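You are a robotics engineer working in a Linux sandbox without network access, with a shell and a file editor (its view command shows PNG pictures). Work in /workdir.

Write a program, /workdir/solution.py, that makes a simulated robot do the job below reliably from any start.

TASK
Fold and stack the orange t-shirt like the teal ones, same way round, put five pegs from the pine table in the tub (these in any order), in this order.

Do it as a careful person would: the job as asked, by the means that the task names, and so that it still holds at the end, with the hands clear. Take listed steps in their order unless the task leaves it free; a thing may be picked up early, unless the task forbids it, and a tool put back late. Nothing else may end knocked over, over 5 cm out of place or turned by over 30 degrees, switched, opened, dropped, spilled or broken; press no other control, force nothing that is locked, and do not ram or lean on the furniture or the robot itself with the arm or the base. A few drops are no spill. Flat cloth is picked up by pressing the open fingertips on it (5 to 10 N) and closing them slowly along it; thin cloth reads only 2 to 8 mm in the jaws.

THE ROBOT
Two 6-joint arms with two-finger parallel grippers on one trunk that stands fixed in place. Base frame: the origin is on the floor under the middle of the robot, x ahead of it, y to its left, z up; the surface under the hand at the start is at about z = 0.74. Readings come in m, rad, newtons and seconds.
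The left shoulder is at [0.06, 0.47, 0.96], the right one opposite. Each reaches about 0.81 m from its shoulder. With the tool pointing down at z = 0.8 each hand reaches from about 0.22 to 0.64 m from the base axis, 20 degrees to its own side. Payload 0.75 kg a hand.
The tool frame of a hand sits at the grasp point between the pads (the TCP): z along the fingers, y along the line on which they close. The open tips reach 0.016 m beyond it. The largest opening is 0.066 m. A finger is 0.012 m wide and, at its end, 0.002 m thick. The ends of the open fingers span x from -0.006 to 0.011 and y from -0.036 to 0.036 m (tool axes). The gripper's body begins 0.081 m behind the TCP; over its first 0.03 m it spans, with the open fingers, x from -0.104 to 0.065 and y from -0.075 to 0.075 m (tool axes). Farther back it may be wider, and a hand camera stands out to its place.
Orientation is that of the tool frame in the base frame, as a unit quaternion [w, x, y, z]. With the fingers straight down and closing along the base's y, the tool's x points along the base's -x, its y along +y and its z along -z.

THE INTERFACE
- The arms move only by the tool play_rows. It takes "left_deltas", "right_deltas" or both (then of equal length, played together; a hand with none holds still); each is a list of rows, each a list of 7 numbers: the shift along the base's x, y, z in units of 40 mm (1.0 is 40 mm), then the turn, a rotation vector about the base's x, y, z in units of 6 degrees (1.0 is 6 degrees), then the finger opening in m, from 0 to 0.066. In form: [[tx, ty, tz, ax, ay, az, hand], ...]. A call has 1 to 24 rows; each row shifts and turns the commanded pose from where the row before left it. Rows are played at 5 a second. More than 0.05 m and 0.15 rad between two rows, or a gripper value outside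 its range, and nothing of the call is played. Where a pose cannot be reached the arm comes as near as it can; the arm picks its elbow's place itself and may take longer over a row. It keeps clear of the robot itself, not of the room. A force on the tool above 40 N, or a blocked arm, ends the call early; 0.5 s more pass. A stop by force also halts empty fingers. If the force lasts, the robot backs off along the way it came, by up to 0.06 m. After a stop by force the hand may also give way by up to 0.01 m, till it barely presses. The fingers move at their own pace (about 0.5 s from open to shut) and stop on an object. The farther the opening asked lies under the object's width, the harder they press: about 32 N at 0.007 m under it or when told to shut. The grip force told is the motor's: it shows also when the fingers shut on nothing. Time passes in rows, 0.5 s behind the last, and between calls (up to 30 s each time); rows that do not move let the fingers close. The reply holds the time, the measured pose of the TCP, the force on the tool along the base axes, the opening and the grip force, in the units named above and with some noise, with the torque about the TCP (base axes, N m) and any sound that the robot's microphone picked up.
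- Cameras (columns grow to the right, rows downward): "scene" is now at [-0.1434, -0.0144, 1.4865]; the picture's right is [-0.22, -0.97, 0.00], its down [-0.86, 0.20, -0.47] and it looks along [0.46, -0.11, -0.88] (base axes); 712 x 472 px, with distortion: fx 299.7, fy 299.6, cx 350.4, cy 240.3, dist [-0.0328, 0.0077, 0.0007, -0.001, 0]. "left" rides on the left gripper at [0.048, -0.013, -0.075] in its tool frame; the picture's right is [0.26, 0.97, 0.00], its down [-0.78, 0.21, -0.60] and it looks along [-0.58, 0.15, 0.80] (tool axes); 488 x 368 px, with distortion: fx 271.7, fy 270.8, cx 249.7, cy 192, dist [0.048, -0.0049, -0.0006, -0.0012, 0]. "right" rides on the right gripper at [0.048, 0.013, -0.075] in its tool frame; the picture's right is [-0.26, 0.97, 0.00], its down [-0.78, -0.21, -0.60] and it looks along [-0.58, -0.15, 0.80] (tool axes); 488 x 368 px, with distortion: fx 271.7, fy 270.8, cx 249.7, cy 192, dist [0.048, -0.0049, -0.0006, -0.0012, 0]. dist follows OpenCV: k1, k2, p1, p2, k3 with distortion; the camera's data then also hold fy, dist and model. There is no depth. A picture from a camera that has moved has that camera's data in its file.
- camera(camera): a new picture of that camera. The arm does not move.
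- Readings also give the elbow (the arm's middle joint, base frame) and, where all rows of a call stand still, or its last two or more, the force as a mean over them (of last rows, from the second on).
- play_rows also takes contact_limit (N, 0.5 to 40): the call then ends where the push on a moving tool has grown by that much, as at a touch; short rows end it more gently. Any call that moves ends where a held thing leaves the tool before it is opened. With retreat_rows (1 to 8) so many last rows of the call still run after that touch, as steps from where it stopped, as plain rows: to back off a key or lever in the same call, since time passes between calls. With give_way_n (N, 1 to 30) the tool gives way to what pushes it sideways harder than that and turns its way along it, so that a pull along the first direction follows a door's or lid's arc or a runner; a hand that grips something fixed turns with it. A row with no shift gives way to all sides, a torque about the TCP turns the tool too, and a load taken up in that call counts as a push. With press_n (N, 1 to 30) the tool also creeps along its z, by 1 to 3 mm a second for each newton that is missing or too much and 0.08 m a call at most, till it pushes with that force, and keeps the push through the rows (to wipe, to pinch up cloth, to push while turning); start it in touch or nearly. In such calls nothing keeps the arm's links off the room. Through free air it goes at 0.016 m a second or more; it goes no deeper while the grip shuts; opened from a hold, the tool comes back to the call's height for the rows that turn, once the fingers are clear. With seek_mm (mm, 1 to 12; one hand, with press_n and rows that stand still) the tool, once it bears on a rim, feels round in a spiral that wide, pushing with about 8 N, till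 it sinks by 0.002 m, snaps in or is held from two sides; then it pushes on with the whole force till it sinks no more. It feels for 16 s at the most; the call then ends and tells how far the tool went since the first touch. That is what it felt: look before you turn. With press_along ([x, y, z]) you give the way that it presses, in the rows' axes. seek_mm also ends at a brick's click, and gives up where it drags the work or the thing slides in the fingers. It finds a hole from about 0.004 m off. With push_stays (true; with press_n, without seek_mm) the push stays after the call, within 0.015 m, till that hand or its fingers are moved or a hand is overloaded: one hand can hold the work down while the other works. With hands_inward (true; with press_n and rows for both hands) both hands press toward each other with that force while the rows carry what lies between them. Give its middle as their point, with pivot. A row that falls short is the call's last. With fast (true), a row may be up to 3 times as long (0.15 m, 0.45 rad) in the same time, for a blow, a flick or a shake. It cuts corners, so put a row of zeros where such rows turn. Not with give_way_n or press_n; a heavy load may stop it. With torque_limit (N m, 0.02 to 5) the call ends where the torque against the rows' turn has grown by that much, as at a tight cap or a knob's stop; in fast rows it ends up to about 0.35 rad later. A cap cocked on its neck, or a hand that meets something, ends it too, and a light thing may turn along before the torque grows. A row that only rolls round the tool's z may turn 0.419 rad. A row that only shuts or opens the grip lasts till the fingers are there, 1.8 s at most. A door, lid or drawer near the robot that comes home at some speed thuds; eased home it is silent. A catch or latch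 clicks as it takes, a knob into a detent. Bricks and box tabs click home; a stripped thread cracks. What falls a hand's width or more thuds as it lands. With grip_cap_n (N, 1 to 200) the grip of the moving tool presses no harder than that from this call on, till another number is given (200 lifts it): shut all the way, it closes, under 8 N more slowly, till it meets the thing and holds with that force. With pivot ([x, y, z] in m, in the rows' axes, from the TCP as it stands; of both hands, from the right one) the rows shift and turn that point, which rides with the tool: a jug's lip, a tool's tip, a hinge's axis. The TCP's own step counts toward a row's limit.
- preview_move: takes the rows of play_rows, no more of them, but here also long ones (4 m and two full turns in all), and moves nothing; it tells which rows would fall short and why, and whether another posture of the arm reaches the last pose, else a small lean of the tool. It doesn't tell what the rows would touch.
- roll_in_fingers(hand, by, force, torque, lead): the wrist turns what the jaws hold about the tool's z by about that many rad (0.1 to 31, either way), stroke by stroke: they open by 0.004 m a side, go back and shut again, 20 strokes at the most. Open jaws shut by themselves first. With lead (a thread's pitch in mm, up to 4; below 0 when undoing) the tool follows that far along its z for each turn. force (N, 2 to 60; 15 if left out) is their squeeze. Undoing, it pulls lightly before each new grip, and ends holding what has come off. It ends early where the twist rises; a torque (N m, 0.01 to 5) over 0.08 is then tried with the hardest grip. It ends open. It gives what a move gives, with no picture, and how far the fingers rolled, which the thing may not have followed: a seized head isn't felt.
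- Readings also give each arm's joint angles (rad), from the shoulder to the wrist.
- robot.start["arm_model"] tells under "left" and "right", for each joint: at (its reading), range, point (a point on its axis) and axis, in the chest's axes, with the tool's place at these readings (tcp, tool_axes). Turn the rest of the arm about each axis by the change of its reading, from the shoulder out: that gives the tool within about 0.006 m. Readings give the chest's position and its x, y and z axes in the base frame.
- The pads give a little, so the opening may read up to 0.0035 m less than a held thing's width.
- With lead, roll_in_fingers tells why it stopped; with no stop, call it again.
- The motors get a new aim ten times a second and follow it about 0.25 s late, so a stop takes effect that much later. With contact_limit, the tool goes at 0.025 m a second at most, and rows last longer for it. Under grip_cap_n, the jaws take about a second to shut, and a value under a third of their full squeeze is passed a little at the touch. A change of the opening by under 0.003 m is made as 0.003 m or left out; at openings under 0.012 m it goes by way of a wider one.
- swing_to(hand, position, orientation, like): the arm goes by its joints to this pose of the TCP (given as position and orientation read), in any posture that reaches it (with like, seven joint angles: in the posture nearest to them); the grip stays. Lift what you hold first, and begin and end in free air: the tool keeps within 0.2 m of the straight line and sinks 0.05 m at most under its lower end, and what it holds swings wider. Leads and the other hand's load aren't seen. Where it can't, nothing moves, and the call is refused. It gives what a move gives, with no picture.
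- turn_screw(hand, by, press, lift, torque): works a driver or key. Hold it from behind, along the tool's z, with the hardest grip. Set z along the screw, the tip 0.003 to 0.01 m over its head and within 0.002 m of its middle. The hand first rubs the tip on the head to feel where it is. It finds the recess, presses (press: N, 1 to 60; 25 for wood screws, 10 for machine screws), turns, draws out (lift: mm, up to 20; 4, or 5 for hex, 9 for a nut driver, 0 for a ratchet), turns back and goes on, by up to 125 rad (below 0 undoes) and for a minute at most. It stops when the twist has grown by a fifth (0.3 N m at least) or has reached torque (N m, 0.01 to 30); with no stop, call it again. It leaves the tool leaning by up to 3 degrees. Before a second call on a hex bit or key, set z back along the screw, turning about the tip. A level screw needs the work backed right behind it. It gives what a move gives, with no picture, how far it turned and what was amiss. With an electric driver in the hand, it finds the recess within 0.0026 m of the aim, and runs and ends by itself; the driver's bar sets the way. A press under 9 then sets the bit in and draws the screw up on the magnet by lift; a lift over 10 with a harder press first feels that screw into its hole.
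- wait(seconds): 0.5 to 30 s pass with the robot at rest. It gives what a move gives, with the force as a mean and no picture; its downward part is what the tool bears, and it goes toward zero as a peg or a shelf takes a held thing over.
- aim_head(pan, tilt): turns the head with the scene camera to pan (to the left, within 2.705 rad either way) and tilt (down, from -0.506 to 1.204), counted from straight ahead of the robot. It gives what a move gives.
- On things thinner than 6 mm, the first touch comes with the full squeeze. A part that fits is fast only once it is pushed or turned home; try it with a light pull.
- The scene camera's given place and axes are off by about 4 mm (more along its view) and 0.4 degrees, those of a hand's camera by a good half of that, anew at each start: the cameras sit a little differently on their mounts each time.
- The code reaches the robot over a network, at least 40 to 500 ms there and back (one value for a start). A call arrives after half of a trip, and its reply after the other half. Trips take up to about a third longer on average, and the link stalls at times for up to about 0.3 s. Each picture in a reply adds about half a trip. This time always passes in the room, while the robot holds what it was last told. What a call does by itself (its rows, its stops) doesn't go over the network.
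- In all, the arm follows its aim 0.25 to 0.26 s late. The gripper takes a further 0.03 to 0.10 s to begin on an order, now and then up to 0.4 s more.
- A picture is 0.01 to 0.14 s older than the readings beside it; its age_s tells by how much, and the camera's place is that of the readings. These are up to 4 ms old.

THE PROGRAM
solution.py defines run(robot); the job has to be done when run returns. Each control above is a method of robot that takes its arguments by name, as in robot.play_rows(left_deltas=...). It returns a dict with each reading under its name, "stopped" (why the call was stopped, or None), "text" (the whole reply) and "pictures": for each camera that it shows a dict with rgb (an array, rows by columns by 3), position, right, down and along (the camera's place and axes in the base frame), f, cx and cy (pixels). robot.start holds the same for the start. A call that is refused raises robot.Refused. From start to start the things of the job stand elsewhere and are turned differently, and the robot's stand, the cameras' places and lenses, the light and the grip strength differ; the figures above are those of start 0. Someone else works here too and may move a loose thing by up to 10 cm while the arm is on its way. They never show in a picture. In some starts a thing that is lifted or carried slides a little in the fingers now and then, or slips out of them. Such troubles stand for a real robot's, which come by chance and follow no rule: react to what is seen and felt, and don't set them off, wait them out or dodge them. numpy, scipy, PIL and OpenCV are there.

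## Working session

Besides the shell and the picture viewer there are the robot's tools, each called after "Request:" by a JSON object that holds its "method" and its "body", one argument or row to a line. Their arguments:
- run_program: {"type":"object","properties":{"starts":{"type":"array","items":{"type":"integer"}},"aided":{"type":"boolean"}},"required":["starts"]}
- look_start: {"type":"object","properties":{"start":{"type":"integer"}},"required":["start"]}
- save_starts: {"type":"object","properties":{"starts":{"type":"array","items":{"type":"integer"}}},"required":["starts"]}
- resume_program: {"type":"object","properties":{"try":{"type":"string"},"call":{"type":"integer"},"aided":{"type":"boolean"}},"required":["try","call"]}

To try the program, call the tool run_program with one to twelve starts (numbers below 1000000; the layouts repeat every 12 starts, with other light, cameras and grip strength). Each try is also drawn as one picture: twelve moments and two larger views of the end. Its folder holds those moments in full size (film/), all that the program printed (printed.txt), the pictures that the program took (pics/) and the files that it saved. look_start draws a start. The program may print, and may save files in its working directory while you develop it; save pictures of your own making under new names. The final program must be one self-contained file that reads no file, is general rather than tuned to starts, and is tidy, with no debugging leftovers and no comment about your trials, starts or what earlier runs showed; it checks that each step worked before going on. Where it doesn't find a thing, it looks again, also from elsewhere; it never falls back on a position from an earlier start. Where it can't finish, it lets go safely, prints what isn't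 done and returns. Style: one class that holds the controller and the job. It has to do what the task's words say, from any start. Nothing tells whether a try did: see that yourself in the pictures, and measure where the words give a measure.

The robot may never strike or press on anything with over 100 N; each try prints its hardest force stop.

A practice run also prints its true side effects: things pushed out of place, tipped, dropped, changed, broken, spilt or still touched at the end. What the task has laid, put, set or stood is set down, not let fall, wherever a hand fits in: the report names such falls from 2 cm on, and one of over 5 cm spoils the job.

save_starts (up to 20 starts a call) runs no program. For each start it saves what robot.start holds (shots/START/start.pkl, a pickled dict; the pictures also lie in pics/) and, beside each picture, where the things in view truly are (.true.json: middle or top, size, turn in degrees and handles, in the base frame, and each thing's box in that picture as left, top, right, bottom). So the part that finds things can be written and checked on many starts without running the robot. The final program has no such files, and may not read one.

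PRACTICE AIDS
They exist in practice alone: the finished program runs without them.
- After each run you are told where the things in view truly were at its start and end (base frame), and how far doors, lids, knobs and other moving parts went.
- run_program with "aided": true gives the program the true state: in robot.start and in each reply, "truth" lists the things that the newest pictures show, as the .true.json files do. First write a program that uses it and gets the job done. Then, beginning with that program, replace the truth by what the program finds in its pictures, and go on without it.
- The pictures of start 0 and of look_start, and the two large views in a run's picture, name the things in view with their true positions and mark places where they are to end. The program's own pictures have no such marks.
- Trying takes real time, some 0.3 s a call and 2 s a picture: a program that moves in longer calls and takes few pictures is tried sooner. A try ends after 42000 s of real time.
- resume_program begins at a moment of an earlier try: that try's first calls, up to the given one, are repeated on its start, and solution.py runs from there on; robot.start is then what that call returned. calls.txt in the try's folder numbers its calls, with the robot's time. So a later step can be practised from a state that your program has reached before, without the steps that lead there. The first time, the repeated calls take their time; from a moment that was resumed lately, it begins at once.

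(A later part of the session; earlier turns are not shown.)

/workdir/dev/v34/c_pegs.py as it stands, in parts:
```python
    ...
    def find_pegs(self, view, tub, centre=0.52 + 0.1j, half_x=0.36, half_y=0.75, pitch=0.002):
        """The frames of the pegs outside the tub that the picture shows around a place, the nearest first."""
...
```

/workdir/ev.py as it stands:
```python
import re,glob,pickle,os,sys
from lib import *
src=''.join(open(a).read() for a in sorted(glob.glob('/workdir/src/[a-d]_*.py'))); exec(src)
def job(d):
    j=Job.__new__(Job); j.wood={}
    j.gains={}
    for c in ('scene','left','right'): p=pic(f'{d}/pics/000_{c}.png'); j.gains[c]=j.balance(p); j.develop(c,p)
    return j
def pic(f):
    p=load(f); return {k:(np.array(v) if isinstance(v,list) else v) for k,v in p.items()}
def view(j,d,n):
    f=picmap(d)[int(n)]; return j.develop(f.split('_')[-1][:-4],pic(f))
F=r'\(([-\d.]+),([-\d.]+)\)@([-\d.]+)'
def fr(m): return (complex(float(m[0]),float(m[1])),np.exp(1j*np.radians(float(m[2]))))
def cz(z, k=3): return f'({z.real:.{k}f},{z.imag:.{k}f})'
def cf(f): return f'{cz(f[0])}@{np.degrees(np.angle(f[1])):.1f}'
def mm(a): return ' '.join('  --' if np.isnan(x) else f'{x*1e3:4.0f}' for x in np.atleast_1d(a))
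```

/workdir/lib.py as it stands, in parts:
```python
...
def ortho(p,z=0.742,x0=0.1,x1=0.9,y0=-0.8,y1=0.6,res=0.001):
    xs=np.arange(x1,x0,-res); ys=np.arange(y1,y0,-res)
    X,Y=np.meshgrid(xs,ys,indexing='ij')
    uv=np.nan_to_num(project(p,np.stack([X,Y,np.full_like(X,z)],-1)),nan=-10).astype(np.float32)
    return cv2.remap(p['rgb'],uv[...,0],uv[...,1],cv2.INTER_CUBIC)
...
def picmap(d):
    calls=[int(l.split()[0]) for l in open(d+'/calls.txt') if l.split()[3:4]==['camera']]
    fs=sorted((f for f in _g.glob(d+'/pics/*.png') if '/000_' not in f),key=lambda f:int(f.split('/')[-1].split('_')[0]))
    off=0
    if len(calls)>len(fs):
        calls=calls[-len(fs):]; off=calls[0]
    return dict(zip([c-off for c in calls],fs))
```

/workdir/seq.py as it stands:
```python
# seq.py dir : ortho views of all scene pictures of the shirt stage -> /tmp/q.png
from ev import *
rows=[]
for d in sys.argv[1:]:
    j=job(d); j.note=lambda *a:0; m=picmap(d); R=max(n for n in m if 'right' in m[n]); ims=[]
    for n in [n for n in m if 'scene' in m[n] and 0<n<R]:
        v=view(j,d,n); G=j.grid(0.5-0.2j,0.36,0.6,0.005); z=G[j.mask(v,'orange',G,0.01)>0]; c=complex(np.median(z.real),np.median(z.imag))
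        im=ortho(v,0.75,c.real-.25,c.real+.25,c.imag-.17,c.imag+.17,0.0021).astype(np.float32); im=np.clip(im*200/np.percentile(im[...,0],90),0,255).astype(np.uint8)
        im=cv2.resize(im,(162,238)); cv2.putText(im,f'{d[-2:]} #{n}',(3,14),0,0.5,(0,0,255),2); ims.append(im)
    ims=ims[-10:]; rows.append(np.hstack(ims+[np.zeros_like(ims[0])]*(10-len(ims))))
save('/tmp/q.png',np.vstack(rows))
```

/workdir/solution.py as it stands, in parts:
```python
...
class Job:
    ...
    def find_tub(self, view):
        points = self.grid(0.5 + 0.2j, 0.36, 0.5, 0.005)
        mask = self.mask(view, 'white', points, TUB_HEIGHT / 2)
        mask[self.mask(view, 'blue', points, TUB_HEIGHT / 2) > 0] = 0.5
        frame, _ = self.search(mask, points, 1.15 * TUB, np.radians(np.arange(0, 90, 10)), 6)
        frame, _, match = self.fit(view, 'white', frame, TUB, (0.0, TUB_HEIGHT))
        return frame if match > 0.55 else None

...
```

View /tmp/q.png

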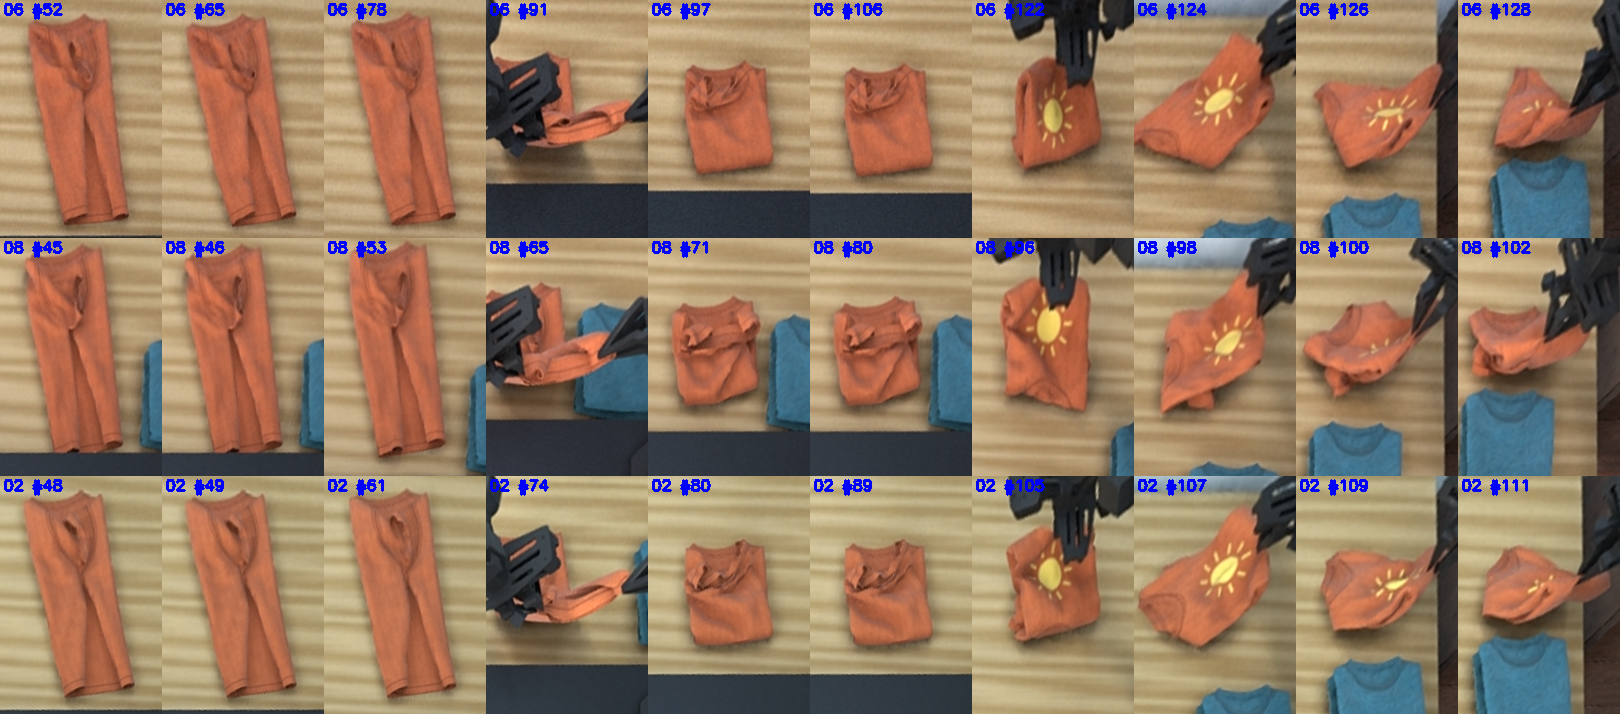

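View /tmp/s.png

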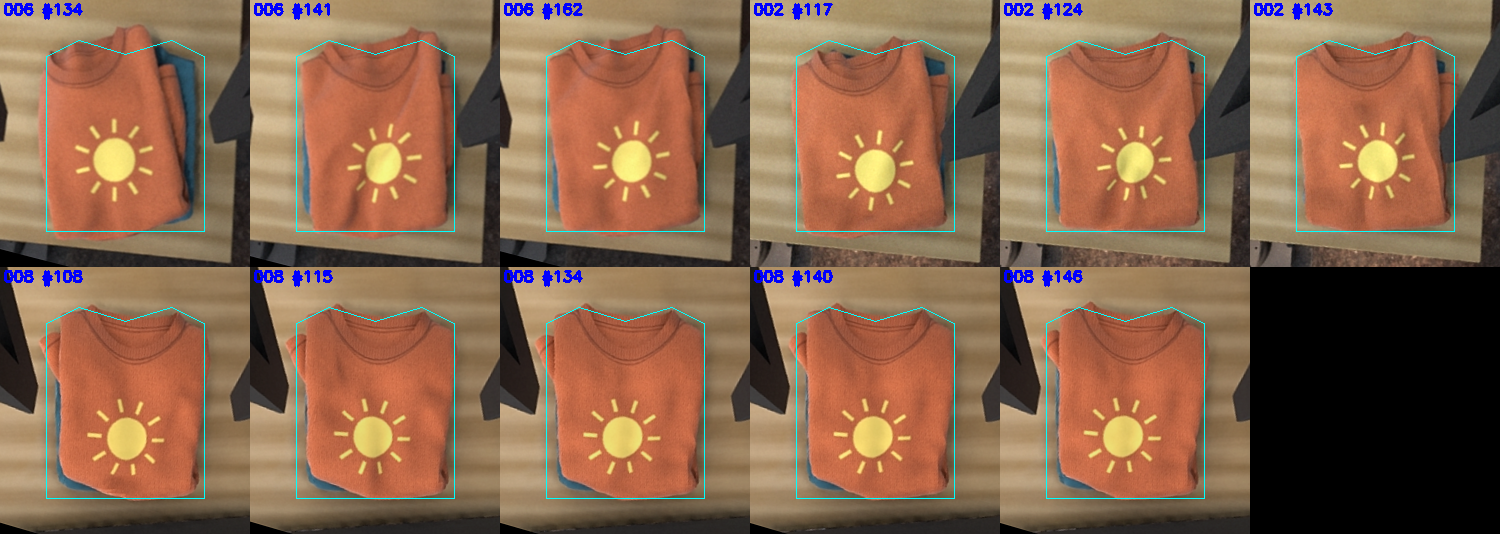

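```bash
cd /workdir && ls runs/089_start950008/film | tail -5; python3 - <<'E'
import cv2,numpy as np,glob
from ev import *
rows=[]
for s in (950008,950010,950015):
    d=f'runs/089_start{s}'
    L=sorted(glob.glob(d+'/pics/*_left.png')); film=cv2.imread(d+'/film.png')
    j=job(d); j.note=lambda *a:0; m=picmap(d); v=view(j,d,max(n for n in m if 'scene' in m[n])); t=j.find_tub(v)[0]
    o=ortho(v,0.76,t.real-.12,t.real+.12,t.imag-.12,t.imag+.12,0.00065)[...,::-1]
    rows.append(np.hstack([cv2.resize(cv2.imread(L[-1]),(488,368)),cv2.resize(o,(368,368)),cv2.resize(film[600:,640:],(588,368))]))
cv2.imwrite('/tmp/p.png',np.vstack(rows))
E
cmp solution.py runs/089_start950015/solution.py && echo same; grep -nE "#" solution.py | grep -v -- "-----" | cut -c1-150; grep -nE "print\(|^import|^from|^class|^def run" solution.py
```

```text
07_186s.png
08_246s.png
09_322s.png
10_346s.png
11_369s.png
same
18:# The widest opening (m), and the angle at which a finger thickens behind its tip (rad).
20:# How far friction keeps the wrist, the elbow, the shoulder and the waist behind their commands (rad).
22:# Where to look from: the head's pan and tilt, and places for the hands' cameras.
26:# The table's colour in white light: the logarithms of its red, green and blue over its green.
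28:# With so much added to its values, a colour cast scales the dark and the bright parts of a picture alike.
31:# The left half of the flat shirt's outline, from the middle of the hem to the middle of the neck.
35:# The folded shirt: half its width, its length, its far corner, and the height of the pile.
38:# The left half of the outline with that side folded in, and with the hem folded up too.
41:# How far ahead of the robot the lifted hem is held, and the collar then lies.
43:# How far from the shirt's middle line each corner of the hem is laid.
45:# The towed shirt has turned over after so many centimetres, and it pivots so far (m) behind the hand.
1050:            # The limp collar end droops over the pile's edge, so its outline understates how far it stands over.
7:import re
9:import cv2
10:import numpy as np
11:from scipy.spatial.transform import Rotation
151:class Job:
1236:                print(f'Not done: {name}; {trouble}.')
1239:def run(robot):
```

View /tmp/p.png

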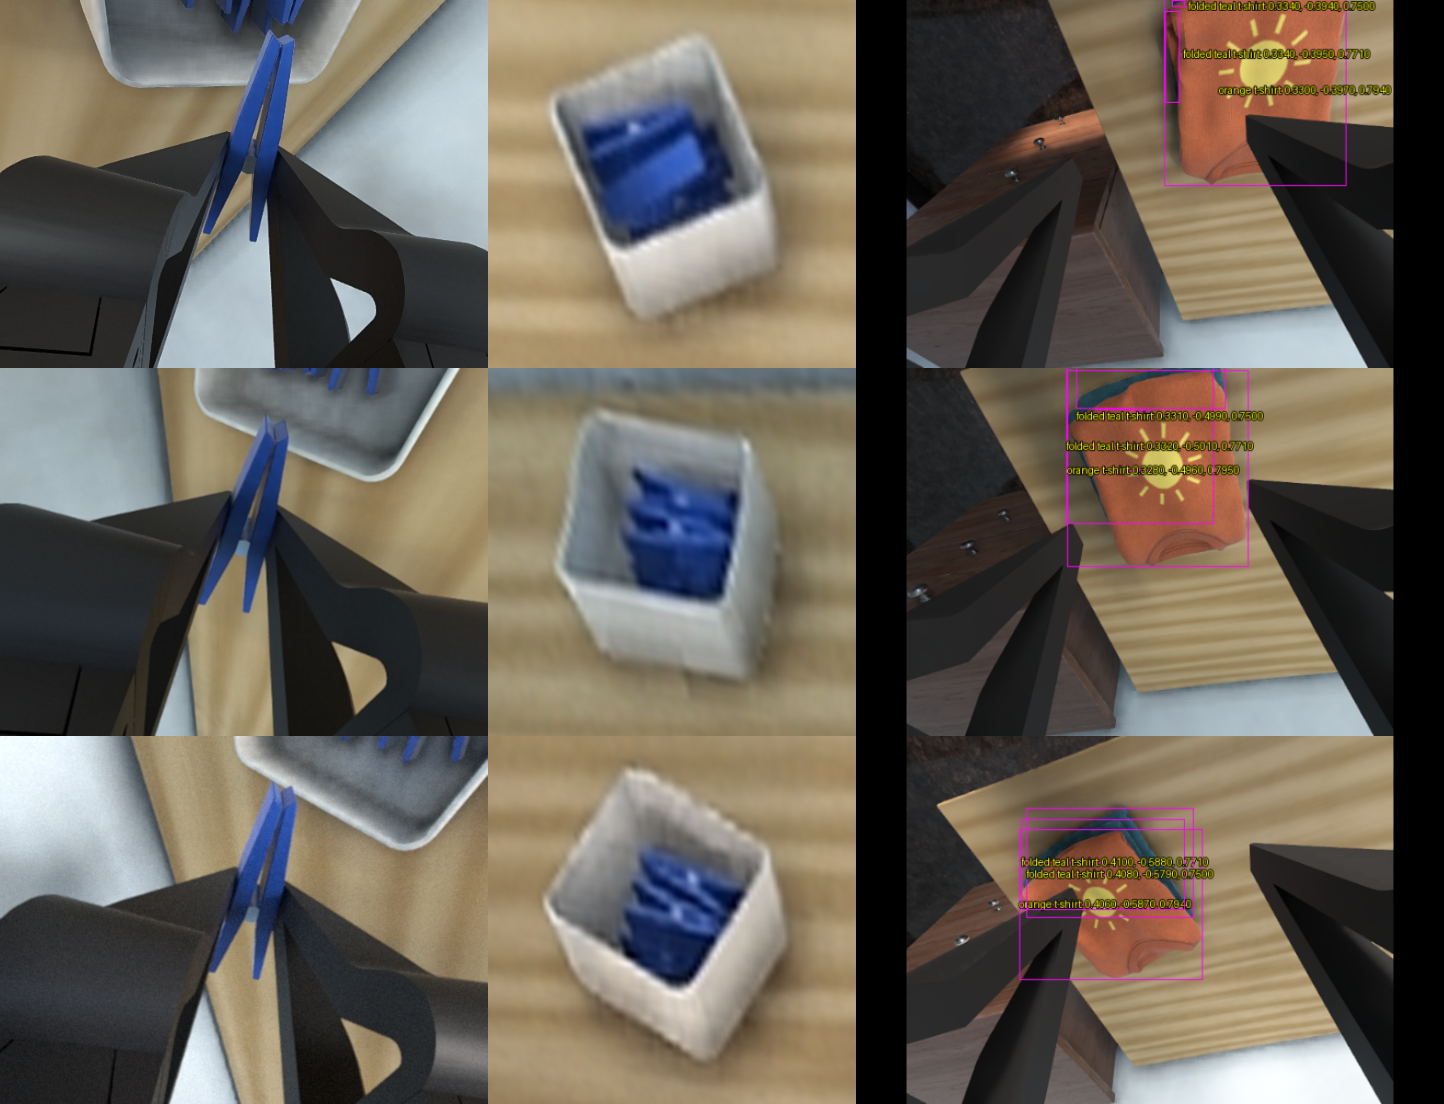

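```bash
cd /workdir && python3 - <<'E'
import cv2,numpy as np,glob
from ev import *
rows=[]
for s in (950008,950010,950015):
    d=f'runs/089_start{s}'
    j=job(d); j.note=lambda *a:0; m=picmap(d); R=max(n for n in m if 'right' in m[n]); ims=[]
    for n in [n for n in m if 'scene' in m[n] and n>R]:
        v=view(j,d,n); T=j.find_tub(v); t=T[0]
        o=np.ascontiguousarray(cv2.resize(ortho(v,0.76,t.real-.1,t.real+.1,t.imag-.1,t.imag+.1,0.001)[...,::-1],(200,200)))
        cv2.putText(o,f'{s%100} loose {len(j.find_pegs(v,T))}',(3,14),0,0.5,(0,0,255),2); ims.append(o)
    rows.append(np.hstack((ims+[np.zeros_like(ims[0])]*7)[:7]))
cv2.imwrite('/tmp/p.png',np.vstack(rows))
E
```

```text
(no output)
```

View /tmp/p.png

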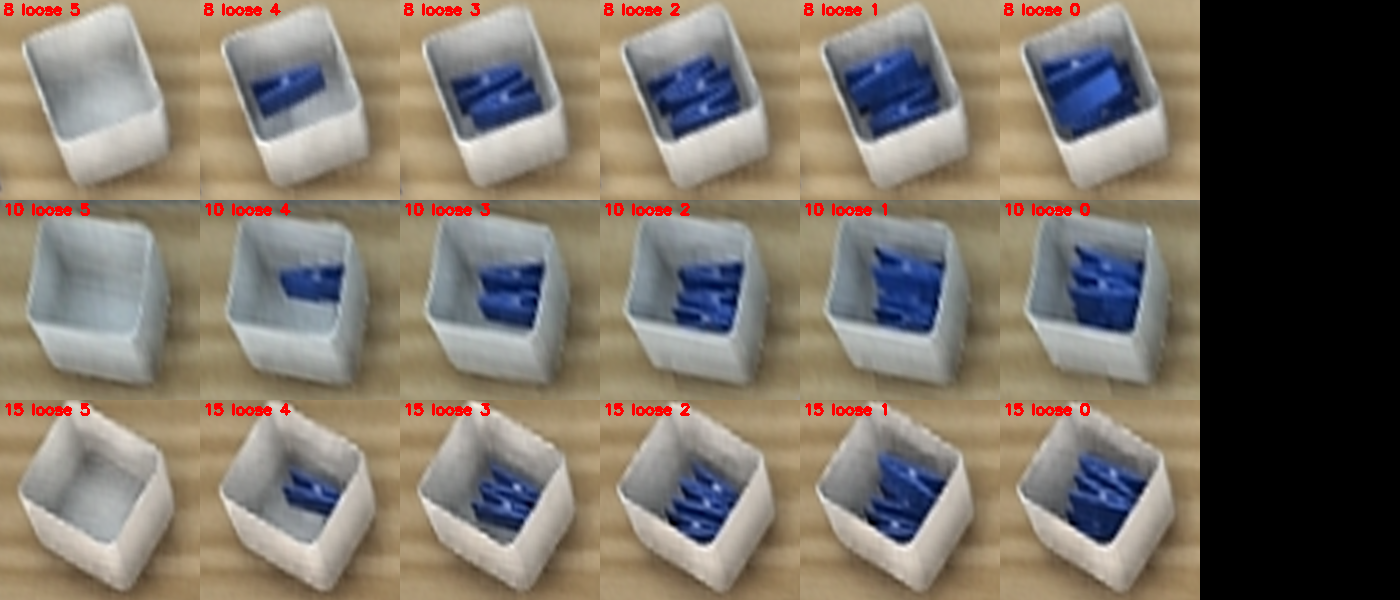

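```bash
cd /workdir && python3 - <<'E'
from ev import *
for d in sorted(glob.glob('runs/089_*')):
    m=picmap(d); print(d[-6:],''.join(m[n].split('_')[-1][0] for n in sorted(m) if n>0))
E
python3 seq.py runs/089_start950005 runs/089_start950014 runs/089_start950015
```

```text
950004 srssrssslrssrrrsrrrssssrrrslllslllslllslllsllls
950005 srssrsssslrssrrrsrrrssssrrrrrrslllllslllslllslllsllls
950006 srsssrsssslrssrrrsrrrssssrrrslllslllslllslllsllls
950007 srsssrssslrssrrrsrrrssssrrrslllslllslllslllsllls
950008 srsssrssslrssrrrsrrrssssrrrrrslllllslllslllslllsllls
950009 srssrssslrssrrrsrrrssssrrrslllslllslllslllsllsllls
950010 srssrssslrssrrrsrrrssssrrrslllslllslllslllsllls
950011 srssrssslrssrrrsrrrssssrrrslllslllslllslllsllls
950012 srssrssslrssrrrsrrrssssrrrslllslllslllslllsllls
950013 srsssrssslrssrrrsrrrssssrrslllslllslllslllsllls
950014 srsssrssslrssrrrsrrrssssrrslllslllslllslllsllls
950015 srssrssslrssrrrsrrrssssrrslllllslllslllslllsllls
```

```bash
cd /workdir && tail -36 runs/089_start950009/calls.txt | head -20 | tr '\n' ';'; python3 - <<'E'
from ev import *
m=picmap('runs/089_start950009'); N=sorted(m)[-8:-4]; print(N)
cv2.imwrite('/tmp/p.png',np.hstack([cv2.resize(cv2.imread(m[n]),(400,300)) for n in N]))
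E
```

```text
197 288.0 s play_rows;198 290.8 s play_rows;199 290.9 s camera;200 294.7 s play_rows;201 296.1 s play_rows;202 296.2 s camera;203 300.1 s play_rows;204 301.1 s play_rows;205 303.1 s play_rows;206 303.9 s play_rows;207 304.8 s play_rows;208 305.6 s play_rows;209 307.1 s play_rows;210 310.7 s play_rows;211 311.5 s swing_to;212 311.6 s camera;213 311.9 s camera;214 315.4 s play_rows;215 316.9 s play_rows;216 316.9 s camera;[199, 202, 212, 213]
```

View /tmp/p.png

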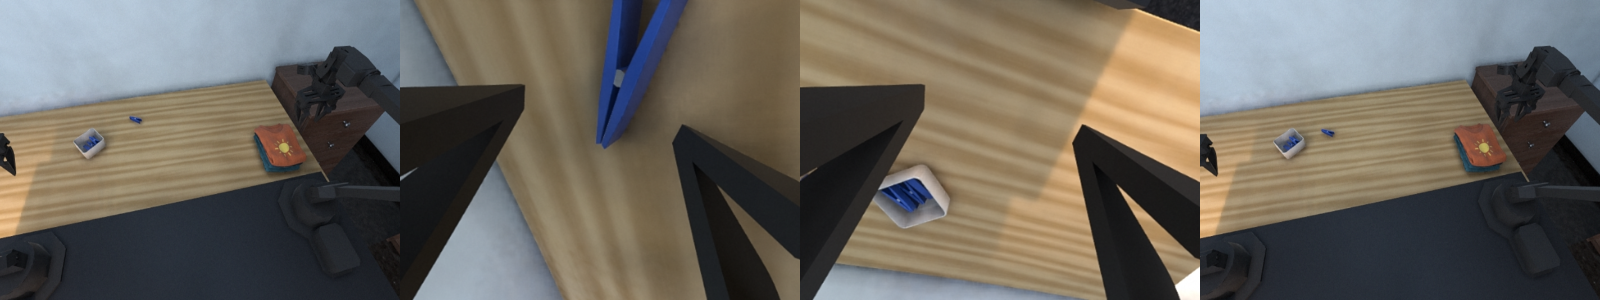

